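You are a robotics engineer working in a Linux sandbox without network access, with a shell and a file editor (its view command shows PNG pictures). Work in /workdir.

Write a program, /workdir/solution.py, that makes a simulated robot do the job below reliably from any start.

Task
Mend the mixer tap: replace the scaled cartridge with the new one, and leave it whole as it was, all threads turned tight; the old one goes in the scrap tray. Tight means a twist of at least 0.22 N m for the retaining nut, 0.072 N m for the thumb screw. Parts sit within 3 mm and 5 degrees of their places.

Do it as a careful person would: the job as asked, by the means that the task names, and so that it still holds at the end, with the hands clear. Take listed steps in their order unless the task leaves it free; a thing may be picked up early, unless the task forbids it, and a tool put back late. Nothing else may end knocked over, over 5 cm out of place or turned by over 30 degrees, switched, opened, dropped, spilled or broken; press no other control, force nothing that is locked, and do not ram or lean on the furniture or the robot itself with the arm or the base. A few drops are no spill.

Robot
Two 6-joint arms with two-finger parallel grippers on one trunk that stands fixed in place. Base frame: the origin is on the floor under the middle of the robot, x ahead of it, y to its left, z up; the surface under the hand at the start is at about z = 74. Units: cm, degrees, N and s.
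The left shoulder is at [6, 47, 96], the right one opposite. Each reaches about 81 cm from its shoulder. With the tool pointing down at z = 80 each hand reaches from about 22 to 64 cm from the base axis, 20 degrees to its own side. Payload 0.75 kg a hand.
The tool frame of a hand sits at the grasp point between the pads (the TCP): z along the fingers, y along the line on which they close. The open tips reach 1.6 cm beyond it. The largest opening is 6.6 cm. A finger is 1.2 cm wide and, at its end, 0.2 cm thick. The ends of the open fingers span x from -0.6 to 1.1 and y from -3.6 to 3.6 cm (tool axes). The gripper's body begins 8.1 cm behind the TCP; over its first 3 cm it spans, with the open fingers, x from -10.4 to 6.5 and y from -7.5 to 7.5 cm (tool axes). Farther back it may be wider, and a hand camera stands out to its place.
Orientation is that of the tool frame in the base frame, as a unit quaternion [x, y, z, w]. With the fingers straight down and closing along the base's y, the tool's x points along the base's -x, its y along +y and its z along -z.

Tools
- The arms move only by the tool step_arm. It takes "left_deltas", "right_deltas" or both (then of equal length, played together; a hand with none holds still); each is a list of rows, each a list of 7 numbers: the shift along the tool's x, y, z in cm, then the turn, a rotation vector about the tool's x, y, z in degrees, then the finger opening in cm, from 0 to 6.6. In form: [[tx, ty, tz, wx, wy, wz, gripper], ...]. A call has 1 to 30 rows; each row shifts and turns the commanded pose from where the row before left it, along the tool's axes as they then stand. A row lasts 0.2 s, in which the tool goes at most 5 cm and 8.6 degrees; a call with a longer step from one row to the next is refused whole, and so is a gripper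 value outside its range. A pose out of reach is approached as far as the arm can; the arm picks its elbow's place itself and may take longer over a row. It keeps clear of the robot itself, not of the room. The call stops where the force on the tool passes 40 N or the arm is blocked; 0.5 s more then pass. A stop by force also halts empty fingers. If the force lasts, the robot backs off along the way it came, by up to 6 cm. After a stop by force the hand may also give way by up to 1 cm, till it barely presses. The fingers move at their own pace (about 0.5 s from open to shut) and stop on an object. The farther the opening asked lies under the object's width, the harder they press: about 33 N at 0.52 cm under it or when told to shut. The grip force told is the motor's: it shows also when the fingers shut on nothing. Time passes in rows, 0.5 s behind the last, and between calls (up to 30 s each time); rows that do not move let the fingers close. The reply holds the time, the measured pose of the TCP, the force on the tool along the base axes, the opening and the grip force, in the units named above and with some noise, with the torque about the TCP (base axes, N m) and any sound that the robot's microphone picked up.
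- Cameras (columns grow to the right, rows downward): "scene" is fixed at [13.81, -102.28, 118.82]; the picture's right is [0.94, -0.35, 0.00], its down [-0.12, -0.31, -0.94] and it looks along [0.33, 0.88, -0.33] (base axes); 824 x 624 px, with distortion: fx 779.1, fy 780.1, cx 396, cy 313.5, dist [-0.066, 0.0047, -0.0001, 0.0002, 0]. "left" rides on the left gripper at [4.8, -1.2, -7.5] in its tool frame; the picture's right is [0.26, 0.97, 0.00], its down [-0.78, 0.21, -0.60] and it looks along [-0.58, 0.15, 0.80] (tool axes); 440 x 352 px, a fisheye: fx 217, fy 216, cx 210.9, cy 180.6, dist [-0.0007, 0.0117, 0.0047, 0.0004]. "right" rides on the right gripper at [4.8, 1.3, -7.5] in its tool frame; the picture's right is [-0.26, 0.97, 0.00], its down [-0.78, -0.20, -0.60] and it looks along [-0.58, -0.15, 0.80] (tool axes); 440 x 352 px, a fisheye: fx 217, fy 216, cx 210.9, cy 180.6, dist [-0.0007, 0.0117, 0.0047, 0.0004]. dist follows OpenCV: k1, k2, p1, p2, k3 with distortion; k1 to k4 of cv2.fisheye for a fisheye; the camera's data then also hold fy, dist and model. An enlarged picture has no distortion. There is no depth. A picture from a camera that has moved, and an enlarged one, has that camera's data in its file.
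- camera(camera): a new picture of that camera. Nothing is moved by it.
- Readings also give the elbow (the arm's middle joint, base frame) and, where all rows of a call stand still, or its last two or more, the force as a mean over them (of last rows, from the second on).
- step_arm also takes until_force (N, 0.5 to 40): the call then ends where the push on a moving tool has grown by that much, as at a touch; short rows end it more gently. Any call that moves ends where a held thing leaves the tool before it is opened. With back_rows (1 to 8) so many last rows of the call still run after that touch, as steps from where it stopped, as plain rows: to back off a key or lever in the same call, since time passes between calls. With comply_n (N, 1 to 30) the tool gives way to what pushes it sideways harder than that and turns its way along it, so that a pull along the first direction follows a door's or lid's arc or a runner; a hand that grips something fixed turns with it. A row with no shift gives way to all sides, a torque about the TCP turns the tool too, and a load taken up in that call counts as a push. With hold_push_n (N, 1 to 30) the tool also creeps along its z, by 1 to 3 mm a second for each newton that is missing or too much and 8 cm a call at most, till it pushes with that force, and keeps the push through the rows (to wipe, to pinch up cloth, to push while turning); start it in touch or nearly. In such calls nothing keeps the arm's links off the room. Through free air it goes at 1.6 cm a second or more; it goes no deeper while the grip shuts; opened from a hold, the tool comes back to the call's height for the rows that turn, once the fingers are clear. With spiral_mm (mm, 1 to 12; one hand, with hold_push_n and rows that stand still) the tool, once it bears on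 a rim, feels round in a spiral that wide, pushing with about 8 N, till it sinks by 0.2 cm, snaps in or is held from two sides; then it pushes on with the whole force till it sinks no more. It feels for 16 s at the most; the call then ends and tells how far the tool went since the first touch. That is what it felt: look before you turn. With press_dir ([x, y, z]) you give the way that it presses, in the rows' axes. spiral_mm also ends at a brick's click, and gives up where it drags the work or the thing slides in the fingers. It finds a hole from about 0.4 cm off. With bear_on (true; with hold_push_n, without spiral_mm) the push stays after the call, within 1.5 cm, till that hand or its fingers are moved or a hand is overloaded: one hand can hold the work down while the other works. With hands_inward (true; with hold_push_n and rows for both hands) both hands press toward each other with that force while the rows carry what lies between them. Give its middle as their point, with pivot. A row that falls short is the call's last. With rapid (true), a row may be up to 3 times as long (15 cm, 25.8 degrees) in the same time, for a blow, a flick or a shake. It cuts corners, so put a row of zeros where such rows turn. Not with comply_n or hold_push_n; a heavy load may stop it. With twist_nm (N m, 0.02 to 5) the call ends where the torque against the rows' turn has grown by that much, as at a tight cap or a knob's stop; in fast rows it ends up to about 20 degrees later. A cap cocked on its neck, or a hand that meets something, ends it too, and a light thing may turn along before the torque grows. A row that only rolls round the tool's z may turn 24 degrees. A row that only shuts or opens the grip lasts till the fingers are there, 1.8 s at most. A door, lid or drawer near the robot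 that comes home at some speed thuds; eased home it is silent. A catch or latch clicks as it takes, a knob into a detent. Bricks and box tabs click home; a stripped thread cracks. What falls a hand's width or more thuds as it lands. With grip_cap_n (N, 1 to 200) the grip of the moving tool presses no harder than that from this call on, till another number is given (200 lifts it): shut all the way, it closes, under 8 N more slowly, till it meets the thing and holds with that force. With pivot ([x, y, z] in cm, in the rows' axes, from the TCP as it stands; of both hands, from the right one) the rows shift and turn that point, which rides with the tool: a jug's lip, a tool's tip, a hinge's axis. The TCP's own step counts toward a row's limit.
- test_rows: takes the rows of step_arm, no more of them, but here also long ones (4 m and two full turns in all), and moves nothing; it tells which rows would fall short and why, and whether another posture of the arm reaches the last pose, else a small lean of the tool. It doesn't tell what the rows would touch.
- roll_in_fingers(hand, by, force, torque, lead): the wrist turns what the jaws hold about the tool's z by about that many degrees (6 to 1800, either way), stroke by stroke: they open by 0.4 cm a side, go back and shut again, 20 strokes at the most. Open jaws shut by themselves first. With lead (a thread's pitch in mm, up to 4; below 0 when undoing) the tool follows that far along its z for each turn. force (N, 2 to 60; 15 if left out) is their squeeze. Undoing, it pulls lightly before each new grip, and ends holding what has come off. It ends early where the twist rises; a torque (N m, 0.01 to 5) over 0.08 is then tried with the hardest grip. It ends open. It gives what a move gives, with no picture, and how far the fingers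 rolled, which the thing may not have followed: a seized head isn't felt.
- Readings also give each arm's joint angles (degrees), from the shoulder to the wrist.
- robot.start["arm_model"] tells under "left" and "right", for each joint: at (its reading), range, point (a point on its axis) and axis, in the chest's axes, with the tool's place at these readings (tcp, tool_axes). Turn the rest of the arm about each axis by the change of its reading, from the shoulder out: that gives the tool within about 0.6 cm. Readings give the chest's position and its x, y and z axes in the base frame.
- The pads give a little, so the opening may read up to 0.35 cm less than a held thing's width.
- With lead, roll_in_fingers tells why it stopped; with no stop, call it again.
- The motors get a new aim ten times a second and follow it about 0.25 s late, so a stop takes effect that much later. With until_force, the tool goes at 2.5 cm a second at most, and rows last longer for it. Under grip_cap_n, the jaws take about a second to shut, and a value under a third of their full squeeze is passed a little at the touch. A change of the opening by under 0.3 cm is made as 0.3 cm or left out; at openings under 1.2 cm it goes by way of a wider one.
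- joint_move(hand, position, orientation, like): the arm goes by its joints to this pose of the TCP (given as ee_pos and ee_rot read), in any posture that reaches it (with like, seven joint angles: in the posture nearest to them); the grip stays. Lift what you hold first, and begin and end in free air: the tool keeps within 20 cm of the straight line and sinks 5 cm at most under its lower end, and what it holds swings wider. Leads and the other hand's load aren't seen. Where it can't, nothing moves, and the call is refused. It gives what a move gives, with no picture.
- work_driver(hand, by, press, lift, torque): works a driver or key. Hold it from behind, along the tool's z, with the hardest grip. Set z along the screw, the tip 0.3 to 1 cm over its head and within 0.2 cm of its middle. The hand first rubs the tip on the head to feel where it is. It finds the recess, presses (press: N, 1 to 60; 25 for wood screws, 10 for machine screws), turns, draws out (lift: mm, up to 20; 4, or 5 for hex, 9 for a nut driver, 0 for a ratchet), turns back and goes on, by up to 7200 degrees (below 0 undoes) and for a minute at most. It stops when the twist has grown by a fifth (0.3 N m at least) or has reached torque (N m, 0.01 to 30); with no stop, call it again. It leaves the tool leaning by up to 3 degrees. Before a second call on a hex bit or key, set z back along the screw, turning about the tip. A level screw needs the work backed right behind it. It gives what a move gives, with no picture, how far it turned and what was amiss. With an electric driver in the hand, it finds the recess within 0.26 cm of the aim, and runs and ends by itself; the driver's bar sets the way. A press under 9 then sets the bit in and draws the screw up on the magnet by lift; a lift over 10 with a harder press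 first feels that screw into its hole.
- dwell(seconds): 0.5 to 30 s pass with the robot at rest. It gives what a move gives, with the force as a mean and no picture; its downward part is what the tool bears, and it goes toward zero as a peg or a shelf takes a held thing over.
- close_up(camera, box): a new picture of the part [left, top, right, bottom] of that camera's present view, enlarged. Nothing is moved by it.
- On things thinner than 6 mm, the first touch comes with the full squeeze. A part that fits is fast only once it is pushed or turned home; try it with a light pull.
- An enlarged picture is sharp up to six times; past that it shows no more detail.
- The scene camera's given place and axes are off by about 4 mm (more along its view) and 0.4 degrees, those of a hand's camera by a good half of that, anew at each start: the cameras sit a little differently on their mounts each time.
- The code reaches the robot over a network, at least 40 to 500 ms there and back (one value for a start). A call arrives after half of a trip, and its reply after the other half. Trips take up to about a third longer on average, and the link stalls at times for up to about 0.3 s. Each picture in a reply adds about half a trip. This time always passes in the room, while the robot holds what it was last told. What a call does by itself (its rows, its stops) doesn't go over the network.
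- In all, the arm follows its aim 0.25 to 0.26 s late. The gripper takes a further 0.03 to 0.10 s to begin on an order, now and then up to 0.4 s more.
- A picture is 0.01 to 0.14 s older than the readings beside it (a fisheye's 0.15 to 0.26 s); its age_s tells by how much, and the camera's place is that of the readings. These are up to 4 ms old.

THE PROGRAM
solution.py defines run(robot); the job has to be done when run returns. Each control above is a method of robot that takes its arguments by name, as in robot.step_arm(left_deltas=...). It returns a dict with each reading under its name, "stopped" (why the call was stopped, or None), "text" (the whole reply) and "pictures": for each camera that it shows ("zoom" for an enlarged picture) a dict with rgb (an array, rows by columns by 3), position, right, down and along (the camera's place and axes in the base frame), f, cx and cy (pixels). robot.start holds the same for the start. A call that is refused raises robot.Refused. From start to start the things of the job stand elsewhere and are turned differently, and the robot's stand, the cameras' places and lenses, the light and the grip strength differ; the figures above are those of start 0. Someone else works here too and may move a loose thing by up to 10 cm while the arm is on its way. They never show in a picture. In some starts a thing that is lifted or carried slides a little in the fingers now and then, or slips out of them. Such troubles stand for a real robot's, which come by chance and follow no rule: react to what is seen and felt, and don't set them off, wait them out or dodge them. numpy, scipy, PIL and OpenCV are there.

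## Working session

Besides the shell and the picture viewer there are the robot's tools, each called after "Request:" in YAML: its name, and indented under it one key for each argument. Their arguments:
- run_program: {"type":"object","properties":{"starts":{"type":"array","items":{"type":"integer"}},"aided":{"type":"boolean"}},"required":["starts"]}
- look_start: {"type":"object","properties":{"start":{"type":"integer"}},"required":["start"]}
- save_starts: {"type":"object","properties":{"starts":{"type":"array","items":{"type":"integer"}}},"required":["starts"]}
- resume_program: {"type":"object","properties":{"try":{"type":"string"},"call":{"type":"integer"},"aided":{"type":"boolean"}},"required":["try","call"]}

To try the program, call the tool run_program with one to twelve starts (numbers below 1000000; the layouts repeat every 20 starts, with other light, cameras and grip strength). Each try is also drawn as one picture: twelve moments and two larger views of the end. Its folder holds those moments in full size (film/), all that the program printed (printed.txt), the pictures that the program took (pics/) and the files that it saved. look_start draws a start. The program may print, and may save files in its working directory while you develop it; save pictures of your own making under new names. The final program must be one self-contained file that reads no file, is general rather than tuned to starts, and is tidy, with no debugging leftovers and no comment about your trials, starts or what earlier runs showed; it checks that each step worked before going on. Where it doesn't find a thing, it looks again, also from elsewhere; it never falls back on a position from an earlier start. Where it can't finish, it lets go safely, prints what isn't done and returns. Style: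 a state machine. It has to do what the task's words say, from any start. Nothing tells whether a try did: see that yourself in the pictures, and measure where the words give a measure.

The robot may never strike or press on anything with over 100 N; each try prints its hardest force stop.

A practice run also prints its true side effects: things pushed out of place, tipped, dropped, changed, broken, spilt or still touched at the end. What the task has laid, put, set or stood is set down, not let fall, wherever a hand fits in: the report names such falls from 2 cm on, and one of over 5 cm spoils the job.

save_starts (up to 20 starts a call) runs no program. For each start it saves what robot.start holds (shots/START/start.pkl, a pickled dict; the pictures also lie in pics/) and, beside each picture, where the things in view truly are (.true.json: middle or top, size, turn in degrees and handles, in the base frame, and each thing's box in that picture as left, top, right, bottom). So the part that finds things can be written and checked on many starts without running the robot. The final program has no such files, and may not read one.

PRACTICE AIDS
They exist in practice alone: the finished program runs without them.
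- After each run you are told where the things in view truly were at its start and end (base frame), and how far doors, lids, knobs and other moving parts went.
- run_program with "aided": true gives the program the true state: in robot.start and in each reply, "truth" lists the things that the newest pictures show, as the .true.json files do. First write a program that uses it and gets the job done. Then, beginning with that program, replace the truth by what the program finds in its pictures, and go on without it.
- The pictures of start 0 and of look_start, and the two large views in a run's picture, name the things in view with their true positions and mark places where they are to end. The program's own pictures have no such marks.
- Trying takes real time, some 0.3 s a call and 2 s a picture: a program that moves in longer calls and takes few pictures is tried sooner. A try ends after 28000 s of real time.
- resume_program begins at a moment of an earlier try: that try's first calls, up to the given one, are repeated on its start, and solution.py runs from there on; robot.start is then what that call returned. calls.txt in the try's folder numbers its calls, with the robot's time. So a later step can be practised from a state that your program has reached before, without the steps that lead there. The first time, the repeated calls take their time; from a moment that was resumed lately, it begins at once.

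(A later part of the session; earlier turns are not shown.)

```bash
cd /workdir/dev; cat src/40_vision.py src/50_arm.py
```

```text
# ---------------------------------------------------------------- pictures

class View:
    """One picture, and the lens that it was taken through."""

    def __init__(self, picture):
        self.rgb = picture["rgb"]
        self.light = self.rgb.astype(np.float32) + 12
        self.size = np.array(self.rgb.shape[1::-1])
        self.focus = np.array([picture["f"], picture.get("fy", picture["f"])])
        self.centre = np.array([picture["cx"], picture["cy"]])
        self.fisheye = picture.get("model") == "fisheye"
        self.dist = np.array(picture.get("dist", np.zeros(5)), float)
        axes = np.array([picture["right"], picture["down"], picture["along"]]).T
        self.pose = frame(Rotation.from_matrix(axes).as_matrix(), picture["position"])

    def project(self, points):
        k = self.dist
        if self.fisheye:
            radius = np.linalg.norm(points[..., :2], axis=-1, keepdims=True) + 1e-9
            angle = np.arctan2(radius, points[..., 2:])
            flat = points[..., :2] / radius * angle * np.polyval([*k[::-1], 1], np.minimum(angle, 1.4) ** 2)
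        else:
            flat = points[..., :2] / np.maximum(points[..., 2:], 1e-2)
            flat = flat * np.polyval([k[1], k[0], 1], np.minimum(np.sum(flat ** 2, axis=-1, keepdims=True), 1))
        return flat * self.focus + self.centre

    def inside(self, pixels, border=3):
        return np.all((pixels > border) & (pixels < self.size - 1 - border), axis=-1)

    def sample(self, pixels, image):
        return cv2.remap(image, pixels.astype(np.float32), None, cv2.INTER_LINEAR, borderMode=cv2.BORDER_REPLICATE)

    def slopes(self, blur):
        """The picture, blurred by about so many pixels, and its slopes to the right and downward."""
        smooth = cv2.GaussianBlur(self.light, (0, 0), blur)
        return smooth, *(cv2.Sobel(smooth, -1, x, 1 - x, ksize=1, scale=blur / 2) for x in (1, 0))

    def edginess(self, pixels, normal, tint, blur, close=False):
        """How much each of a row of pixels per edge point looks like that edge.

        Slopes count against the brightness at each pixel, or for a `close` row against its mean, which is exacter.
        """
        level, by_x, by_y = (self.sample(pixels, image) for image in self.slopes(blur))
        level = level.mean(axis=1, keepdims=True) if close else level
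        nx, ny = normal.T[:, :, None, None].astype(np.float32)
        across, along = (by_x * nx + by_y * ny) / level, (by_y * nx - by_x * ny) / level
        tinted = -np.einsum("npc,nc->np", across, tint) - np.abs(np.einsum("npc,nc->np", along, tint))
        plain = np.subtract(*(np.sqrt(np.einsum("npc,npc->np", slope, slope)) for slope in (across, along))) / 1.7
        return np.where(tint.any(axis=1)[:, None], tinted, plain)

    def candidates(self, shape, ground, reach, headings, blockers):
        """The likeliest poses of a shape within `reach` of the origin of the frame `ground`, standing on its xy plane."""
        marks = np.vstack(shape.marks)
        marks = marks[::max(1, len(marks) // 40)]
        size = np.linalg.norm(marks[:, :2], axis=1).max()
        step = float(np.clip(size / 10, 0.15, 0.8))
        shades = np.log(self.slopes(1.0)[0])
        for other, pose in blockers:
            shades[self.covered(other, pose)] = np.nan
        shades[[0, -1]] = shades[:, [0, -1]] = np.nan
        rim = int(size / step) + 3
        ticks = step * np.arange(-int(reach / step) - rim, int(reach / step) + rim + 1)
        grid = np.stack(np.meshgrid(ticks, ticks, 0.0, indexing="ij"), axis=-1)[:, :, 0]
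        keys = [(round(mark[2] * 2) / 2, *mark[9:]) for mark in marks]
        plans = {key: self.sample(self.project(apply(ground @ shift(z=key[0]), grid)), shades) @ np.float32(key[1:]) / 0.2
                 for key in set(keys)}
        spots = grid[rim:-rim, rim:-rim, :2]
        scores = np.zeros((len(headings), *spots.shape[:2]), np.float32)
        for score, angle in zip(scores, headings):
            sides = (apply(turn(z=angle), marks[:, :3] + side * step * marks[:, 6:9]) for side in (-1, 1))
            for key, *cells in zip(keys, *(np.round(side[:, :2] / step).astype(int) + rim for side in sides)):
                inner, outer = (plans[key][i:i + len(spots), j:j + len(spots)] for i, j in cells)
                score += cv2.patchNaNs(np.tanh(inner - outer), 0) / len(marks)
        scores[:, np.linalg.norm(spots, axis=-1) > reach] = 0
        poses = []
        for _ in range(8):
            angle, *spot = best = np.unravel_index(scores.argmax(), scores.shape)
            if scores[best] > 0.2:
                poses.append(shift(*spots[tuple(spot)]) @ turn(z=headings[angle]))
            scores[:, np.linalg.norm(spots - spots[tuple(spot)], axis=-1) < 6 * step] = 0
        return poses

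    def covered(self, shape, pose):
        """Which pixels a shape covers."""
        small = np.stack(np.meshgrid(*(np.arange(0, size, 4.0) for size in self.size)), axis=-1)
        flat = ((small - self.centre) / self.focus).reshape(-1, 2)
        angle = np.linalg.norm(flat, axis=1, keepdims=True) + 1e-9
        rays = np.c_[flat / angle * np.sin(angle), np.cos(angle)] if self.fisheye else np.c_[flat, np.ones(len(flat))]
        mask = shape.hides(apply(invert(pose), 100 * rays), invert(pose)[:3, 3], 0.2).reshape(small.shape[:2])
        return cv2.resize(mask.astype(np.uint8), tuple(self.size), interpolation=cv2.INTER_NEAREST) > 0

    def box_for(self, points):
        """The part of this fisheye's view whose enlargement just holds the points."""
        flat = np.clip(points[:, :2] / np.maximum(points[:, 2:], 1e-2), -1.1, 1.1)
        middle, half = (flat.max(axis=0) + flat.min(axis=0)) / 2, np.ptp(flat, axis=0).max() / 2
        want = np.r_[middle - half, middle + half]
        aim = want.copy()
        for _ in range(12):
            sides = self.project(np.array([[aim[0], middle[1], 1], [middle[0], aim[1], 1],
                                           [aim[2], middle[1], 1], [middle[0], aim[3], 1]]))
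            box = np.clip(sides[range(4), [0, 1, 0, 1]], 0, np.tile(self.size, 2))
            corners = (box[[[0, 1], [2, 1], [2, 3], [0, 3]]] - self.centre) / self.focus
            got = cv2.fisheye.undistortPoints(corners[:, None], np.eye(3), self.dist)[:, 0]
            aim = np.clip(aim + 0.6 * (want - np.r_[got.min(axis=0), got.max(axis=0)]), -1.2, 1.2)
        return [int(value) for value in np.round(box)]


class Fit:
    """Lays a shape's edges onto those in a picture, starting from a pose in the camera's frame and its covariance."""
    CONTRAST = 0.03
    BIAS = np.array([0.015, 0.015, 0.03, 0.3, 0.3, 0.1])

    def __init__(self, view, shape, pose, covariance, blockers):
        self.view, self.shape, self.pose, self.blockers = view, shape, pose, blockers
        ray = np.r_[0.004 * invert(pose)[:3, 3], 0, 0, 0]
        self.bias = (np.diag(self.BIAS ** 2) + np.outer(ray, ray)) * shape.rough ** 2
        self.prior = covariance + self.bias
        self.twist = np.zeros(6)
        self.share, self.count, self.surprise = 0.0, 0, 0.0
        if self.search():
            for reach in (4.0, 2.5, 2.0):
                self.refine(reach)

    def trace(self):
        """The visible edge points at the present twist: pixel, outward normal, tint and motion per twist."""
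        pose = self.pose @ from_twist(self.twist)
        eye = invert(pose)[:3, 3]
        rows = self.shape.edges(eye)
        seen = apply(pose, rows[:, :3])
        shown = ~self.shape.hides(rows[:, :3], eye, -0.03) & (seen[:, 2] > 1) & self.view.inside(self.view.project(seen))
        for shape, other in self.blockers:
            shown &= ~shape.hides(apply(invert(other), seen), invert(other)[:3, 3], 0.06)
        rows = rows[shown]

        def pixels(points, twist=np.zeros(6)):
            return self.view.project(apply(pose @ from_twist(twist), points))
        at = pixels(rows[:, :3])
        along = pixels(rows[:, :3] + 0.01 * rows[:, 3:6]) - at
        normal = along[:, ::-1] * [1, -1] / (np.linalg.norm(along, axis=1, keepdims=True) + 1e-12)
        normal *= np.sign(np.sum(normal * (pixels(rows[:, :3] + 0.01 * rows[:, 6:9]) - at), axis=1, keepdims=True))
        motion = np.stack([(pixels(rows[:, :3], 0.01 * unit) - at) / 0.01 for unit in np.eye(6)], axis=-1)
        return at, normal, rows[:, 9:], motion

    def search(self):
        """Narrows a cloud of twists down on the best-looking ones, from blurred edges to sharp ones."""
        random = np.random.default_rng(0)
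        cloud, stiffness = 2.0 * self.prior, np.linalg.inv(self.prior)
        for _ in range(8):
            at, normal, tint, motion = (part[::1 + len(part) // 120] for part in self.trace())
            if len(at) < 12:
                return False
            across = np.einsum("ni,nij->nj", normal, motion)
            scatter = np.sqrt(np.mean(np.sum(across @ cloud * across, axis=1)))
            if scatter < 1.0:
                break
            steps = random.multivariate_normal(np.zeros(6), cloud, 800)
            look = self.view.edginess(at[:, None] + steps @ motion.transpose(0, 2, 1), normal, tint, max(1.0, scatter / 4))
            twists = self.twist + steps
            score = 100 * np.tanh(look / (2 * self.CONTRAST)).mean(axis=0) - np.sum(twists @ stiffness * twists, axis=1) / 2
            best = twists[np.argsort(score)[-30:]]
            self.twist, cloud = best.mean(axis=0), 1.5 * np.cov(best.T) + 0.05 * cloud
        return True

    def refine(self, reach):
        at, normal, tint, motion = self.trace()
        if len(at) < 12:
            self.share, self.count = 0.0, 0
            return
        steps = np.arange(-reach - 0.5, reach + 0.6, 0.5)
        look = self.view.edginess(at[:, None] + normal[:, None] * steps[:, None], normal, tint, 1.0, close=True)
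        before, here, after = look[:, :-2], look[:, 1:-1], look[:, 2:]
        peaks = np.where((here >= before) & (here >= after), here * (1 - 0.6 * (steps[1:-1] / reach) ** 2), -1)
        pick = np.arange(len(at)), peaks.argmax(axis=1)
        found = (peaks[pick] > 0) & (here[pick] > self.CONTRAST / 2)
        bend = np.minimum(before[pick] - 2 * here[pick] + after[pick], -1e-9)
        across = np.einsum("ni,nij->nj", normal, motion)
        offset = steps[1:-1][pick[1]] + 0.25 * np.clip((before[pick] - after[pick]) / bend, -2, 2) + across @ self.twist
        for _ in range(4):
            miss = offset - across @ self.twist
            weight = found * np.tanh(here[pick] / self.CONTRAST) / (1 + (miss / (reach / 3)) ** 2) * min(1.0, 100 / len(at))
            information, pull = across.T * weight @ across, across.T @ (weight * offset)
            self.twist = np.linalg.solve(information + np.linalg.inv(self.prior), pull)
        soften = np.linalg.inv(np.eye(6) + information @ self.bias)
        self.information, self.pull = soften @ information, soften @ pull
        self.good = found & (np.abs(miss) < max(1.2, 0.025 * self.view.focus[0] / self.pose[2, 3]))
        self.share, self.count = self.good.mean(), len(at)
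        self.surprise = np.sqrt(self.twist @ np.linalg.solve(self.prior, self.twist))

    def evidence(self, covariance):
        """The log likelihood of this fit, if the pose that it started from was as unsure as `covariance`."""
        mixed = np.eye(6) + self.information @ covariance
        return (self.pull @ covariance @ np.linalg.solve(mixed, self.pull) - np.linalg.slogdet(mixed)[1]) / 2

# ---------------------------------------------------------------- the arms

class Arm:
    """One arm with its fingers and camera. Poses are true ones, as far as the belief knows them."""
    PLAY = np.array([0.09, 0.6, 0.24, 0.15, 0.12, 0.15])
    STIFFNESS = np.array([75, 463, 396, 17, 65, 18])    # of each joint, in N cm per degree
    OPEN = 6.6
    SWING = 162.0
    STEP = 0.2

    def __init__(self, robot, belief, side):
        self.robot, self.belief, self.side = robot, belief, side
        self.chain = Chain(robot.start, side)
        self.lens = View(robot.start["pictures"][side])
        self.mount = invert(self.read_pose(robot.start)) @ self.lens.pose
        belief.add_arm(side, self.chain, self.mount)
        self.eye = side + " eye"
        self.opening = self.OPEN
        self.lead = np.zeros(6)
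        self.heard = ""
        self.take(robot.start)

    def read_pose(self, reply):
        return frame(Rotation.from_quat(reply[self.side + "_ee_rot"]).as_matrix(), reply[self.side + "_ee_pos"])

    def take(self, reply):
        reading = self.read_pose(reply)
        self.joints = np.array(reply[self.side + "_joint angles"])[Chain.JOINTS]
        at, jacobian = self.chain.forward(self.joints)
        self.joints += np.linalg.solve(jacobian.T @ jacobian + 1e-3 * np.eye(6), jacobian.T @ to_twist(invert(at) @ reading))
        self.belief.read(self.side, reading, self.joints)
        self.width, self.squeeze = reply[self.side + "_width"], reply[self.side + "_grasp_force"]
        self.force, self.torque = np.array(reply[self.side + "_force"]), np.array(reply[self.side + "_ft_torque"])
        self.stopped = reply["stopped"]
        self.heard += "".join(line for line in reply["text"].splitlines() if line.startswith("heard"))

    @property
    def pose(self):
        return self.belief.pose(self.side)

    def in_model(self, pose):
        """A true pose of the tool, as the arm's model has it."""
        base = self.belief.local[self.side + " base"] @ shift(*-self.chain.shoulder)
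        rest = invert(self.chain.forward(self.joints)[0]) @ self.belief.readings[self.side][0] @ self.belief.local[self.side]
        return invert(base) @ pose @ invert(rest)

    def solve(self, pose, near):
        """The joint readings at which the tool truly has this pose."""
        offsets = self.belief.offsets[self.side + " joints"]
        return self.chain.inverse(self.in_model(pose), near + offsets) - offsets

    def lack(self, pose):
        """By how much the arm is too short for a pose."""
        return norm(apply(self.in_model(pose), self.chain.wrist) - self.chain.shoulder) - self.chain.reach

    def feasible(self, pose, tip=0.0):
        """The pose, leaning outward about the point `tip` cm ahead of the TCP as far as the arm's reach asks."""
        pivot, bearing = apply(pose, [0, 0, tip]), np.radians(self.bearing(pose))
        for _ in range(6):
            lean = np.degrees(max(0.0, self.lack(pose)) / (norm(self.chain.wrist) + tip))
            pose = shift(*pivot) @ turn(lean * np.sin(bearing), -lean * np.cos(bearing)) @ shift(*-pivot) @ pose
        return pose

    def send(self, rows, **options):
        rows = [[float(value) for value in row] + [float(self.opening)] for row in rows]
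        self.take(self.robot.step_arm(**{self.side + "_deltas": rows}, **options))

    def drive(self, path, rest=0, **options):
        """Goes through joint readings, a row each; every joint's aim leads by the play that its friction leaves."""
        before, lead, aims = self.joints, self.lead, [self.joints + self.lead]
        for last, joints in zip([before] + path, path):
            lead = np.clip(lead + (joints - last) * self.PLAY / 0.06, -self.PLAY, self.PLAY)
            aims.append(joints + lead)
        aimed = [self.chain.forward(aim)[0] for aim in aims + aims[-1:] * rest]
        rows = [to_twist(invert(a) @ b) for a, b in zip(aimed, aimed[1:])]
        for first in range(0, len(rows), 30):
            self.send(rows[first:first + 30], **options)
            if self.stopped:
                self.lead = np.zeros(6)
                return
        moved = (self.joints - before) * np.sign(lead) > 0.06
        self.lead = np.where(moved, lead, np.clip(aims[-1] - self.joints, -0.7 * self.PLAY, 0.7 * self.PLAY))

    def follow(self, poses, **options):
        path = [self.joints]
        for pose in poses:
            last = path[-1]
            joints = self.solve(self.feasible(pose), last)
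            step = to_twist(invert(self.chain.forward(last)[0]) @ self.chain.forward(joints)[0])
            count = int(max(norm(step[:3]) / 3.8, norm(step[3:]) / 7.2)) + 1
            path += [last + (joints - last) * (row + 1) / count for row in range(count)]
        self.drive(path[1:], **options)

    def bearing(self, pose):
        return np.degrees(np.arctan2(*(pose[:3, 3] - self.chain.shoulder)[1::-1]))

    def wrist_turn(self, pose):
        """How far the hand is turned, seen from above, from where its last joint is centred."""
        return wrap(heading(pose @ DOWN) - self.bearing(pose))

    def line(self, target, start=None, pace=3.0):
        """Poses along the straight way to a target, at most `pace` cm apart, that keep the last joint in its range."""
        start = self.pose if start is None else start
        spin = self.wrist_turn(target) - self.wrist_turn(start) + self.bearing(target) - self.bearing(start)
        lean, way = to_twist(invert(turn(z=spin) @ start) @ target)[3:], target[:3, 3] - start[:3, 3]
        count = int(np.ceil(max(norm(way) / pace, (abs(spin) + norm(lean)) / min(6.5, 8 * pace), 1e-3)))
        return [frame((turn(z=spin * part) @ start @ turn(*lean * part))[:3, :3], start[:3, 3] + way * part)
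                for part in np.arange(1, count + 1) / count]

    def go(self, target, pace=3.0, **options):
        self.follow(self.line(target, pace=pace), **options)

    def miss(self, target, tip=0.0):
        """How far the point `tip` cm ahead of the TCP is off its place, along the base axes, and the tool off its axes."""
        pose = self.pose
        return np.r_[apply(pose, [0, 0, tip]) - apply(target, [0, 0, tip]), to_twist(invert(target) @ pose)[3:]]

    def nudge(self, target, tip=0.0, spin=0.0):
        """A short move by the three big joints alone: the wrist's joints slip by too much at a time."""
        jacobian = self.pose[:3, :3] @ (carry(shift(z=tip)) @ self.chain.forward(self.joints)[1])[:3, :3]
        step = np.linalg.solve(jacobian.T @ jacobian + 2e-4 * np.eye(3), -jacobian.T @ self.miss(target, tip)[:3])
        self.drive([self.joints + np.r_[step, 0, 0, spin] * part for part in (0.5, 1)])

    def settle(self, target, tip=0.0, within=0.07):
        """Brings the point `tip` cm ahead of the TCP to its place, asking less as it goes on, and tells whether it did."""
        target, lag = self.feasible(target, tip), np.zeros(2)
        for attempt in range(20):
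            miss, ease = self.miss(target, tip), min(1 + attempt / 8, 2.2)
            if norm(miss[3:]) > ease * (0.6 + 4 * within):
                self.go(target, pace=0.5)
            elif norm(miss[:2]) > ease * within or abs(miss[2]) > ease * max(within, 0.14):
                self.nudge(target, tip)
            else:
                return True
            lag = 0.8 * lag + self.miss(target, tip)[:2]
            if self.stopped or self.force[2] > 13 or norm(lag) > 1.1:
                break
        return False

    def creep(self, rise, force, over=None, tip=0.0, spin=0.0):
        """Goes up (or down) in short steps until something holds against it with that force, and then eases off.

        With `over`, a pose, it keeps above that; with `spin`, it turns by so much a step while it is held back.
        It tells whether it got all the way.
        """
        sign, goal = np.sign(rise), self.pose[2, 3] + rise
        free, lag = 2.0, 0.0
        for _ in range(int(abs(rise) / self.STEP) + 12):
            before = self.pose
            if sign * (goal - before[2, 3]) < 0.05:
                return True
            length = min(self.STEP, abs(goal - before[2, 3]) + 0.04)
            base = before if over is None or lag > 0.15 else shift(z=before[2, 3] - over[2, 3]) @ over
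            self.nudge(shift(z=sign * length) @ base, tip, spin * (lag > 0.3 and abs(self.joints[5] + spin) < self.SWING))
            gain, against = sign * (self.pose[2, 3] - before[2, 3]), -sign * self.force[2]
            lag = max(0.0, lag + length - gain)
            if gain > 0.6 * length and against < 6:
                free, lag = max(against, 1.0), 0.0
            elif self.stopped or against > free + force:
                break
        if not self.stopped:
            self.send([np.r_[self.pose[2, :3] * -sign * min(lag, 0.5 + force / 12), 0, 0, 0]])
        return sign * (goal - self.pose[2, 3]) < 0.05

    def press(self, force):
        """Bears straight down on what the fingers touch with that force, by the give of each joint, and eases off."""
        pose, jacobian = self.chain.forward(self.joints)
        give = np.degrees(jacobian[:3].T @ pose[2, :3]) * -force / self.STIFFNESS
        self.drive([self.joints + give * part for part in (0.2, 0.4, 0.6, 0.75, 0.9, 1, 1, 1, 1, 0.6, 0.3, 0)])

    def roll(self, angle, step=24.0, **options):
        """Turns the last joint alone."""
        count = int(np.ceil(abs(angle) / step))
        for first in range(0, count, 30):
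            self.send([[0, 0, 0, 0, 0, angle / count]] * min(30, count - first), **options)
            if self.stopped:
                return

    def grip(self, opening, **options):
        self.opening = opening
        self.send([np.zeros(6)], **options)

    def picture(self, points=None):
        """The camera's whole view, or the enlarged part of it that holds the points (given in the camera's frame)."""
        if points is None:
            view = View(self.robot.camera(camera=self.side)["pictures"][self.side])
        else:
            view = View(self.robot.close_up(camera=self.side, box=self.lens.box_for(points))["pictures"]["zoom"])
        self.belief.read(self.side, view.pose @ invert(self.mount), self.joints)
        return view
```

```bash
cd /workdir/dev; cat src/60_sight.py
```

```text
# ---------------------------------------------------------------- seeing things

class Sight:
    """Finds things in the hands' pictures, and keeps the belief in step with what these show."""
    STANDING = np.array([1, 1, 0.02, 0.05, 0.05, 1])
    TOTTER = np.array([0, 0, 0.15, 3, 3, 0])
    SLIDE = np.array([0.15, 0.05, 0.45, 1.5, 5.0, 3.0])
    PAD = shift(z=1.2)

    def __init__(self, belief):
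        self.belief = belief
        self.things = set()

    def enter(self, name, parent, pose, sigma):
        self.belief.put(name, parent, pose, sigma)
        self.things.add(name)

    def clearance(self, points, *ignored):
        """How far the points are from everything that is not carried."""
        return min((SHAPES[name].distance(apply(invert(self.belief.pose(name)), points)) for name in self.things
                    if name not in ignored and self.belief.parent[name] not in self.belief.chains), default=np.inf)

    def blockers(self, arm, name=None):
        shapes = {other: SHAPES[other] for other in self.things} | {arm.side: finger_shape(arm.width)}
        return [(shape, self.belief.pose(other, arm.eye)) for other, shape in shapes.items() if other != name]

    def in_fingers(self, name, sigma):
        """The covariance of a held thing that may have moved by `sigma`, along the tool's axes and about the pads."""
        change = carry(invert(self.PAD) @ self.belief.local[name])
        return change @ np.diag(np.square(sigma)) @ change.T

    def doubt(self, name):
        """How a thing may have moved unseen."""
        parent = self.belief.parent[name]
        if parent in self.belief.chains:
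            return self.in_fingers(name, self.SLIDE)
        return np.diag(np.square([0.3, 0.3, 0, 0, 0, 3] if parent is None else np.zeros(6)))

    def fit(self, arm, view, name, least=0.55):
        """Looks for a thing in a picture near where it is believed to be, and tells how well it was seen, from 0 to 1."""
        shape, doubt = (finger_shape(arm.width), np.zeros((6, 6))) if name == arm.side else (SHAPES[name], self.doubt(name))
        pose, spread, blockers = self.belief.pose(name, arm.eye), self.belief.spread(name, arm.eye), self.blockers(arm, name)
        fit = Fit(view, shape, pose, spread, blockers)
        if doubt.any() and (fit.share < 0.9 or fit.surprise > 2.5):
            wide = Fit(view, shape, pose, spread + doubt, blockers)
            fit = wide if wide.share > fit.share + (0.03 if fit.surprise < 4 else -0.03) else fit
        if fit.share < least or fit.count < 20 or fit.surprise > 6:
            return 0.0
        if fit.evidence(spread + doubt) > fit.evidence(spread) + 2:
            self.belief.loosen(name, doubt)
        self.belief.update(name, arm.eye, fit.information, fit.pull)
        return fit.share - fit.surprise ** 2 / 200

    def enlarge(self, arm, *names, room=0.6):
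        """Takes a picture that just holds the named things."""
        points = []
        for name in names:
            pose = self.belief.pose(name, arm.eye)
            shape = finger_shape(arm.width) if name == arm.side else SHAPES[name]
            edges = apply(pose, shape.edges(invert(pose)[:3, 3])[:, :3])
            margin = room + 2 * np.sqrt(np.diag(self.belief.spread(name, arm.eye))[:3].max())
            margin = max(margin, 3.0 - np.ptp(edges[:, 0]) / 2)
            points += [edges + (margin, margin, 0), edges - (margin, margin, 0)]
        return arm.picture(np.vstack(points))

    def around(self, arm, point, radius):
        """Takes a picture of what stands on the ground round a point."""
        return arm.picture(apply(invert(self.belief.pose(arm.eye)), point + prism(ring(radius, 8), 0, 3)))

    def look(self, arm, *names, also=()):
        """Measures the named things in a new picture, and tells whether it showed the first of them."""
        view = self.enlarge(arm, *names)
        return [self.fit(arm, view, name) for name in (*names, *also)][0] > 0

    def candidates(self, arm, view, name, ground, reach):
        """Likely poses of a thing that stands on the xy plane of `ground`, within `reach` of its origin."""
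        shape, in_eye = SHAPES[name], invert(self.belief.pose(arm.eye)) @ ground
        headings = np.arange(0, shape.period or 1, 10) - shape.period / 2
        poses = [ground @ pose for pose in view.candidates(shape, in_eye, reach, headings, self.blockers(arm, name))]
        return [pose for pose in poses if name not in PARTS or self.clearance(apply(pose, [[0, 0, 0.8]]), name) > 0.3][:4]

    def sighted(self, arm, name, pose, sigma):
        """Enters a standing thing that was made out to `sigma` (cm) against the camera, wherever that truly is."""
        self.enter(name, None, pose, self.STANDING * [10, 10, 1, 1, 1, 20] + self.TOTTER * (name in FALLEN))
        self.belief.know(name, arm.eye, self.belief.pose(name, arm.eye), [sigma, sigma, np.inf, np.inf, np.inf, 5])

    def best(self, trials, least):
        """Makes each trial on the belief as it is, and keeps what came of the best one, if that is good enough."""
        before = outcome = self.belief.snapshot(), set(self.things)
        for trial in trials:
            score = trial()
            if score > least:
                least, outcome = score, (self.belief.snapshot(), set(self.things))
            self.belief.restore(before[0])
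            self.things = set(before[1])
        self.belief.restore(outcome[0])
        self.things = outcome[1]
        return outcome is not before

    def orient(self, arm, name):
        """Tries a standing thing at every heading in a new picture, and keeps the one that fits best."""
        def trial(angle):
            self.belief.local[name] = self.belief.local[name] @ turn(z=angle)
            self.belief.loosen(name, [0.05, 0.05, 0, 0, 0, 6])
            return self.fit(arm, view, name)
        view = self.enlarge(arm, name)
        return self.best([partial(trial, angle) for angle in range(0, SHAPES[name].period, 15)], 0.55)

    def search(self, arm, view, ground, reach, *names):
        """Finds a standing thing anew, as whichever of the named shapes fits best."""
        def trial(name, pose):
            self.sighted(arm, name, pose, 0.6)
            return self.fit(arm, view, name, 0.5)
        return self.best([partial(trial, name, pose) for name in names
                          for pose in self.candidates(arm, view, name, ground, reach)], 0.5)
```

```bash
cd /workdir/dev; sed -n 1,440p src/70_job.py
```

```text
# ---------------------------------------------------------------- the job

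class Setback(Exception):
    """A step did not work."""


class Thread(NamedTuple):
    turns: int           # from where it catches to its seat
    pitch: float
    pace: float          # degrees a row for running it in
    snug: float          # rise of the twist that tells that it is home
    step: float          # degrees at a time for tightening it
    steps: int           # over so many of those the twist is read
    tight: float         # the mean twist that leaves it well over the one asked for

    @property
    def length(self):
        return self.turns * self.pitch


class Part(NamedTuple):
    seat: float          # height of its foot over the table when it is fitted
    depth: float         # how far it slides on from the first touch to its seat
    hold: float          # height of the TCP over its foot
    width: float         # opening of the fingers on it
    rolls: tuple = ()    # headings of the hand against its own; any, if none is given
    thread: Thread = None
    press: float = 0     # opening of the fingertips that press it on, if it snaps on
    room: float = 1.6    # how much wider the fingers open to get round it
    righted: str = None  # what a fallen part becomes when it is turned up by a quarter turn or less


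def fallen(hold, width, righted):
    return Part(0, 0, hold, width, (-90, 90), righted=righted)


FALLEN = {
    "old on its side": fallen(2.45, 2.3, None),
    "new on its side": fallen(2.45, 2.3, "new"),
    "lever on its back": fallen(2.3, 4.0, "lever on end"),
    "lever on end": fallen(2.7, 4.0, "lever"),
    "screw on its head": fallen(1.8, 1.45, "screw on its side"),
    "screw on its side": fallen(1.8, 1.45, "screw"),
    "screw aslant": fallen(1.9, 1.45, "screw"),
    "screw on its tip": fallen(2.8, 1.45, "screw"),
}
CARTRIDGE = Part(10.4, 3.0, 6.7, 0.95, (90, 0, 180, -90))
PARTS = FALLEN | {
    "old": CARTRIDGE,
    "new": CARTRIDGE,
    "nut": Part(12.5, 1.4, 1.9, 4.6, thread=Thread(3, 0.2, 5.5, 0.1, 2.5, 3, 0.4)),
    "dome": Part(12.4, 1.7, 1.9, 5.16, press=3.1),
    "lever": Part(15.2, 1.8, 2.0, 4.0, (90,)),
    "screw": Part(17.5, 1.0, 1.85, 1.45, thread=Thread(4, 0.075, 11, 0.06, 4.0, 8, 0.09), room=1.25),
    "cover": Part(17.5, 0.9, 1.9, 2.3, press=0.6),
}
AS_FOUND = ["old", "nut", "dome", "lever", "screw", "cover"]
MENDED = ["new"] + AS_FOUND[1:]
HOLDER = 1.3
SEATED = np.array([0.02, 0.02, 0.03, 0.2, 0.2, 1.5])


def rests(part):
    """The names of the ways in which a part can come to rest."""
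    return [name for name in PARTS if name.split()[0] == part]


def rests_on_ground(part):
    return [name for name in rests(part) if name != "screw"]


class Cell:
    """The two arms among the things on the table: where they may go, and how they find, take and set down a thing."""
    HIGH = 102.0
    NEAREST = 27.5    # the table reaches well nearer to the robot than this
    SAG = np.array([0.3, 0.3, 0.3, 1.5, 1.5, 1.0])    # how differently the wrist may give when the hand leans

    def __init__(self, robot):
        self.belief = Belief()
        self.sight = Sight(self.belief)
        self.right, self.left = Arm(robot, self.belief, "right"), Arm(robot, self.belief, "left")
        self.stack = list(AS_FOUND)
        self.aside = {"new"}
        self.lean = 0       # of the hand in its present grip, toward its camera
        self.flaws = 0      # how many reasons there are not to fit the held part as it is held
        self.proud = 0.0    # how far the top part stands over its seat

    def pose(self, name):
        return self.belief.pose(name)

    def held(self, arm):
        return next((name for name in self.sight.things if self.belief.parent[name] == arm.side), None)

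    def found(self, part):
        return next((name for name in rests(part) if name in self.sight.things), None)

    def safe_height(self, arm, way, near=11):
        """How high the TCP has to be to pass over everything near the points of a way."""
        name, height = self.held(arm), TABLE_Z
        hang = 1.6 if name is None else apply(self.belief.local[name], SHAPES[name].corners)[:, 2].max() + (name == "screw")
        for other in self.sight.things - {name}:
            corners = apply(self.pose(other), SHAPES[other].corners)
            gaps = np.linalg.norm(corners[:, None, :2] - way, axis=-1).min(axis=1)
            height = max(height, *(corners[:, 2] + 1.5 + np.select([gaps < near, gaps < near + 4], [max(hang, 1.6), -5], -99)))
        return height

    def travel(self, arm, target):
        """Goes up, across with the hand upright, and down."""
        start = arm.pose
        way = np.linspace(start[:2, 3], target[:2, 3], 30)
        height = max(start[2, 3], target[2, 3], self.safe_height(arm, way, 20 if leans(start) or leans(target) else 11))
        ends = [shift(z=height - pose[2, 3]) @ pose for pose in (start, target)]
        upright = [hand_at(pose[:3, 3], heading(pose @ DOWN)) if leans(pose) else pose for pose in ends]
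        poses = [start]
        for pose in (ends[0], *upright, ends[1]):
            if norm(to_twist(invert(poses[-1]) @ pose) * [1, 1, 1, 0.2, 0.2, 0.2]) > 0.3:
                poses += arm.line(pose, poses[-1])
        arm.follow(poses[1:] + arm.line(target, poses[-1]), rest=1)
        self.belief.loosen(arm.side, self.SAG * leans(target))
        self.check_move(arm)

    def forget(self, name):
        """Keeps only the last place of a thing, so that it is looked for anew."""
        self.sight.things.discard(name)
        self.belief.put(name.split()[0], None, self.pose(name), np.zeros(6))

    def missing(self, name, what="is not where it was"):
        self.forget(name)
        return Setback(f"the {name} {what}")

    def check_move(self, arm):
        name = self.held(arm)
        if name and arm.width < PARTS[name].width - 0.45:
            raise self.missing(name, "left the fingers")
        if arm.stopped:
            raise Setback(f"the {arm.side} arm was stopped: {arm.stopped}")

    def confirm(self, arm, *names, also=()):
        if not self.sight.look(arm, *names, also=also):
            raise self.missing(names[0])

    def back_off(self, arm):
        """Gets a hand straight up out of whatever it was doing."""
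        if self.held(arm) is None:
            arm.grip(min(arm.OPEN, arm.width + 1.6))
        if arm.pose[2, 3] < self.HIGH - 4:
            arm.creep(0.6, 10)
            self.withdraw(arm, 6)

    def park(self, arm):
        arm.opening = arm.opening if self.held(arm) else arm.OPEN
        self.travel(arm, hand_at((30, 0.75 * arm.chain.shoulder[1], self.HIGH + 2), 0))

    def view_from(self, arm, point, height, roll, back=0.0):
        """Brings the camera over a point, with the TCP at that height if that is safe; an empty hand stands `back` from it."""
        arm.opening, back = (arm.opening, 0.0) if self.held(arm) else (arm.OPEN, back)
        pose = hand_at((*point[:2], height), roll) @ shift(x=0.2 * (height - point[2]) - 4 + back)
        self.travel(arm, shift(z=max(0.0, self.safe_height(arm, pose[None, :2, 3]) - height)) @ pose)

    def hunt(self, arm, ground, *names):
        """Looks for a standing thing round the origin of `ground`, from one place after another."""
        small = names[0] in PARTS
        for count, offset in enumerate([(0, 0), (-8, 8), (-8, -8), (6, 0), *ring(18, 6)]):
            spot = shift(*offset) @ ground
            point = spot[:3, 3]
            if count == 0 or (point[0] > 20 and arm.lack(hand_at(point + (0, 0, 20), 0)) < 4):
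                self.view_from(arm, point, 94 if small else 100, arm.bearing(spot) + (0, 70, -70)[count % 3])
                view = self.sight.around(arm, point, 10) if small else arm.picture()
                if self.sight.search(arm, view, spot, 16 if small else 24, *names):
                    return
        raise Setback(f"the {names[0].split()[0]} was not found")

    def last_place(self, name, level):
        return shift(*self.pose(name)[:2, 3], TABLE_Z + level) @ turn(z=heading(self.pose(name)))

    def find_tray(self, ground):
        """Finds the parts tray, the screw's holder in one of its corners, and what has been put aside in it."""
        arm, sight = self.right, self.sight
        known = self.aside & sight.things
        sight.things -= {"holder", *known}
        self.hunt(arm, ground, "tray")

        def trial(angle):
            sight.enter("holder", "tray", turn(z=angle) @ shift(8.5, 8.5, FLOOR), sight.STANDING * [0.2, 0.2, 1, 1, 1, 1])
            self.belief.attach("holder", None, np.zeros(6))
            return sight.fit(arm, view, "holder")
        for swing in (60, -60, 0):
            view = sight.enlarge(arm, "tray")
            if sight.best([partial(trial, angle) for angle in (0, 90, 180, 270)], 0.55):
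                break
            self.view_from(arm, self.pose("tray")[:3, 3], 94, arm.bearing(self.pose("tray")) + swing)
        else:
            raise self.missing("tray", "shows no holder")
        for name in sorted(self.aside):
            if name != "screw":
                sight.search(arm, view, self.pose("tray") @ shift(z=FLOOR), 17, name)
            elif name in known:
                sight.enter(name, "holder", shift(z=HOLDER), SEATED * 2)
                self.belief.attach(name, None, np.zeros(6))

    def lies_on(self, name, base):
        return np.all(np.abs(self.belief.pose(name, base)[:2, 3]) < SHAPES[base].corners[:, :2].max(axis=0))

    def find_part(self, arm, part):
        """Finds a part that has been moved or dropped, however it has come to rest."""
        if self.aside.intersection(rests(part)):
            self.find_tray(self.last_place("tray", 0))
        if not self.found(part):
            self.hunt(arm, self.last_place(part if part in self.belief.local else "tray", FLOOR / 2), *rests_on_ground(part))
        self.aside -= set(rests(part))
        self.identify(arm, self.found(part))

    def identify(self, arm, name):
        """Makes out from near by how a part rests; the screw takes a second look, from close by its side."""
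        part = name.split()[0]
        for height, back in [(89, 0), (81, 5)][:1 + (part == "screw")]:
            place = self.last_place(name, FLOOR * any(self.lies_on(name, base) for base in ("tray", "scrap", "tap")))
            point, bearing = place[:3, 3], arm.bearing(place)
            self.forget(name)
            for swing in (0, 60, -60):
                self.view_from(arm, point, height, bearing + wrap(heading(place) - bearing, 180) + swing, back)
                view = self.sight.around(arm, point, 2.5 + np.ptp(SHAPES[part].corners, axis=0).max())
                if self.sight.search(arm, view, shift(*point) @ turn(z=bearing + 180), 5, *rests_on_ground(part)):
                    break
            else:
                raise Setback(f"the {part} was not made out")
            name = self.found(part)
        self.aside |= {name} - set(rests("old"))

    def find_seated(self, name, base, seat):
        """Looks whether a part that was lost over the tap or the holder has dropped onto it."""
        if name not in self.belief.local or norm(self.belief.pose(name, base)[:2, 3]) > 7:
            return False
        arm, part, angle = self.right, PARTS[name], heading(self.belief.pose(name, base))
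        point = self.pose(base)[:3, 3] + (0, 0, seat)
        least = 0.75 if name in ("nut", "cover") else 0.58    # what lies under these two looks much like them

        def trial(height):
            self.sight.enter(name, base, shift(z=seat + height) @ turn(z=angle), [0.12, 0.12, 0.4, 3, 3, 8])
            return self.sight.fit(arm, view, name)
        for swing in (50, -50):
            self.view_from(arm, point, point[2] + part.depth + part.hold + 3, arm.bearing(self.pose(base)) + swing, 3)
            self.confirm(arm, base)
            view = self.sight.around(arm, point + (0, 0, part.hold - 1.5), 4 + 4 * (name == "lever"))
            heights = [self.belief.pose(name, base)[2, 3] - seat] if self.found(name) else np.arange(0, part.depth + 0.5, 0.7)
            if not self.sight.best([partial(trial, height) for height in heights], least):
                self.forget(name)
                return False
        return True

    # ------------------------------------------------------------ the tap

    def seat(self, name):
        self.sight.enter(name, "tap", shift(z=PARTS[name].seat), SEATED)

    def top(self):
        """What can be seen at the top of the tap."""
        shown = self.stack[-1:] + ["lever"] * (self.stack[-1:] in (["screw"], ["cover"]))
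        return shown + ["neck"] * (len(self.stack) < 2)

    def find_tap(self, first_view=None):
        arm, sight = self.right, self.sight
        ground = self.last_place("tap", 0) if first_view is None else shift(40, -10, TABLE_Z)
        sight.things -= {"tap", "neck", *self.stack}
        if first_view is None or not sight.search(arm, first_view, ground, 24, "plate"):
            self.hunt(arm, ground, "plate")
        self.view_from(arm, self.pose("plate")[:3, 3] + (0, 0, 18), self.HIGH - 1, arm.bearing(self.pose("plate")))
        view = sight.enlarge(arm, "plate", room=4)
        sight.search(arm, view, self.pose("plate"), 6, "plate")
        sight.things.remove("plate")
        plate = self.pose("plate")

        def trial(angle):
            sight.sighted(arm, "tap", plate @ turn(z=angle), 0.4)
            sight.enter("neck", "tap", shift(z=12.4), SEATED / 4)
            for name in self.stack:
                self.seat(name)
            return sight.fit(arm, view, "tap") + (sight.fit(arm, view, "lever", 0.3) if "lever" in self.stack else 0.5)
        angles = (0, 90, 180, 270) if "lever" in self.stack else [90 * round(heading(invert(plate) @ ground) / 90)]
        if not sight.best([partial(trial, angle) for angle in angles], 1.2):
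            raise Setback("the tap was not made out")

    def over_tap(self, height, swing):
        tap = self.pose("tap")
        return hand_at(tap[:3, 3] + (0, 0, height), self.right.bearing(tap) + swing)

    def calibrate(self):
        """Looks at the tap with the hand turned several ways, which tells the errors of the arm and its camera."""
        arm = self.right
        for height, swing in ((25, -40), (24, -130), (23, 130), (22.5, 40)):
            self.travel(arm, self.over_tap(height, swing))
            self.confirm(arm, "tap", self.top()[0], "right", also=self.top()[1:])
            self.sight.look(arm, *self.top())

    def sight_tap(self, arm):
        self.confirm(arm, "tap", self.top()[0], also=self.top()[1:])

    # ------------------------------------------------------------ taking and setting down

    def opening_for(self, name):
        return min(Arm.OPEN, PARTS[name].width + PARTS[name].room)

    def grip_pose(self, name, roll, lean=None):
        """The tool's pose round a part; the pads' middle lies a little to the camera's side of the tool's axis."""
        lean = self.lean if lean is None else lean
        pads = hand_at(self.pose(name)[:3, 3] + (0, 0, PARTS[name].hold - 1.2 + lean / 240), roll) @ turn(y=-lean)
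        return pads @ shift(-0.35 * (lean > 0 or name in FALLEN), 0, -1.2)

    def room(self, arm, pose, width, *ignored):
        """How much room the hand has in a pose, among the things and in its wrist, which can lean only sideways."""
        swing = abs(arm.wrist_turn(pose))
        wrist = min(4 - abs(swing - 95) / 10, 1 - arm.lack(pose)) if leans(pose) else 4 - 8 * (swing > arm.SWING + 1)
        return min(wrist, self.sight.clearance(apply(pose, hand_points(width)), *ignored))

    def can_right(self, name, in_hand):
        """Whether a fallen part that lies so in the hand can be turned up without leaning the hand too far."""
        righted = PARTS[name].righted
        return righted is not None and (in_hand @ SHAPES[name].rest @ invert(SHAPES[righted].rest))[2, 2] < -0.62

    def choose_grip(self, arm, name, wanted, leanings):
        """The hand's heading and lean for a grip: with room for the hand, upright if it may be, near the wanted heading."""
        rolls = [heading(self.pose(name)) + roll for roll in PARTS[name].rolls] or wanted + np.arange(0, 360, 30)
        beneath = [name, "holder", "tap", "neck", *self.stack] if name in self.stack else [name, "holder"]
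        options = []
        for roll, lean in ((roll, lean) for roll in rolls for lean in leanings):
            pose = self.grip_pose(name, roll, lean)
            room = self.room(arm, pose, self.opening_for(name), *beneath)
            gain = 300 * min(room, 1.0) + 550 * self.can_right(name, invert(pose) @ self.pose(name))
            options.append((gain - 300 * (lean > 0) - lean - abs(wrap(roll - wanted)), room, roll, lean))
        _, room, roll, lean = max(options)
        if room < -0.6:
            raise Setback(f"the hand has no room round the {name}")
        return roll, lean

    def approach(self, arm, name, wanted):
        """Brings the open fingers round a thing, looking at it on the way."""
        roll, self.lean = self.choose_grip(arm, name, wanted, [0] if name in self.stack else [0, 30, 48])
        arm.opening = self.opening_for(name)
        self.travel(arm, shift(z=3.5 + (name in self.stack)) @ self.grip_pose(name, roll))
        if name in self.stack:
            self.sight_tap(arm)
            self.sight.look(arm, name)
        elif not (self.sight.orient if PARTS[name] is CARTRIDGE else self.sight.look)(arm, name):
            raise self.missing(name)
        roll, _ = self.choose_grip(arm, name, wanted if PARTS[name].rolls and not self.lean else roll, [self.lean])
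        miss = arm.miss(arm.feasible(self.grip_pose(name, roll), 1.6), 1.6)
        if self.lean and norm(miss[3:]) > 45:
            self.travel(arm, shift(z=3.5) @ self.grip_pose(name, roll))
        if norm(miss[:2]) > 0.4 or abs(miss[5]) > 5 or self.lean:
            arm.go(shift(z=3 - self.lean / 48) @ self.grip_pose(name, roll), pace=1, rest=1)
            self.sight.look(arm, name)
        arm.go(shift(z=0.2) @ self.grip_pose(name, roll), pace=0.6)
        self.check_move(arm)

    def close_on(self, arm, name):
        """Centres the open fingers on a thing, and shuts them."""
        if not arm.settle(self.grip_pose(name, heading(arm.pose @ DOWN)), 1.6):
            raise Setback(f"the fingers do not get round the {name}")
        arm.grip(0)
        if abs(arm.width - PARTS[name].width) > 0.35:
            width = arm.width
            arm.grip(self.opening_for(name))
            raise Setback(f"the fingers shut to {width} cm, which is not the {name}")

    def hold(self, arm, name):
        """Notes that a thing now rides between the fingers."""
        self.flaws = int(self.lean > 0 or name in FALLEN)
        self.belief.attach(name, arm.side, np.zeros(6))
        self.belief.loosen(name, self.sight.in_fingers(name, [0.03, 0.15, 0.03, 0.4, 0.6, 2]))
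        local = self.belief.local[name]
        pad = shift(z=PARTS[name].hold - 1.4)
        row = local[:3, :3][1] @ carry(pad)[:3] / 0.02
        self.belief.update(name, arm.side, np.outer(row, row), -row * (local @ pad)[1, 3] / 0.02)

    def sight_held(self, arm, name, also=()):
        self.check_move(arm)
        return self.sight.look(arm, name, also=also) or self.sight.look(arm, name)

    def pull(self, arm, name, force):
        """Takes hold of the gripped part and raises it a little, unless it is fast."""
        before = self.belief.snapshot()
        self.hold(arm, name)
        free = arm.creep(0.5, force, spin=-12 * bool(PARTS[name].press))
        if not free:
            self.belief.restore(before)
            arm.grip(0)
        return free

    def lift(self, arm, name, height):
        arm.go(shift(z=height) @ arm.pose, pace=0.4, rest=1)
        self.sight_held(arm, name)

    def pick_up(self, arm, name, roll):
        self.approach(arm, name, roll)
        self.close_on(arm, name)
        if not self.pull(arm, name, 15):
            raise Setback(f"the {name} is stuck")
        self.aside.discard(name)
        self.lift(arm, name, 1.8 if name == "screw" else 1.2)

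    def regard_as(self, arm, name, other):
        """Goes on with the held part under the name of another way to rest."""
        self.sight.enter(other, name, SHAPES[name].rest @ invert(SHAPES[other].rest), np.zeros(6))
        self.belief.attach(other, arm.side, np.zeros(6))
        self.sight.things.remove(name)
        return other

    def placing(self, name, pose):
        """The tool's pose that puts the held thing at `pose`."""
        return pose @ invert(self.belief.local[name])

    def upright(self, name, point, roll):
        """The pose of the held thing, standing at a point, in which the hand has that heading."""
        return shift(*point) @ turn(z=roll - heading(self.placing(name, np.eye(4)) @ DOWN))

    def set_down(self, arm, name, pose):
        tip = self.belief.local[name][2, 3]
        self.travel(arm, self.placing(name, shift(z=2.5) @ pose))
        self.sight_held(arm, name)
        arm.go(self.placing(name, shift(z=0.7) @ pose), pace=0.5)
        arm.settle(self.placing(name, shift(z=0.5) @ pose), tip, 0.25)
        self.check_move(arm)
        if arm.creep(-1.8, 3, tip=tip):
            raise Setback(f"the {name} did not come to stand")
        self.belief.know(name, None, pose, [np.inf, np.inf, 0.08, np.inf, np.inf, np.inf])
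        self.let_go(arm, name)
        self.belief.loosen(name, [0.05, 0.05, 1, 10, 10, 0.5])
        self.belief.know(name, None, shift(z=pose[2, 3] - self.pose(name)[2, 3]) @ shift(*self.pose(name)[:3, 3])
                         @ turn(z=heading(self.pose(name))), [np.inf, np.inf, 0.02, 0.05, 0.05, np.inf])
        self.withdraw(arm, 3.5)
        self.confirm(arm, name)

    def let_go(self, arm, name):
        self.belief.attach(name, None, np.full(6, 0.05))
        arm.grip(min(arm.OPEN, arm.width + PARTS[name].room))

    def withdraw(self, arm, height):
        arm.go(shift(z=height) @ arm.pose, pace=0.8, rest=1)
```

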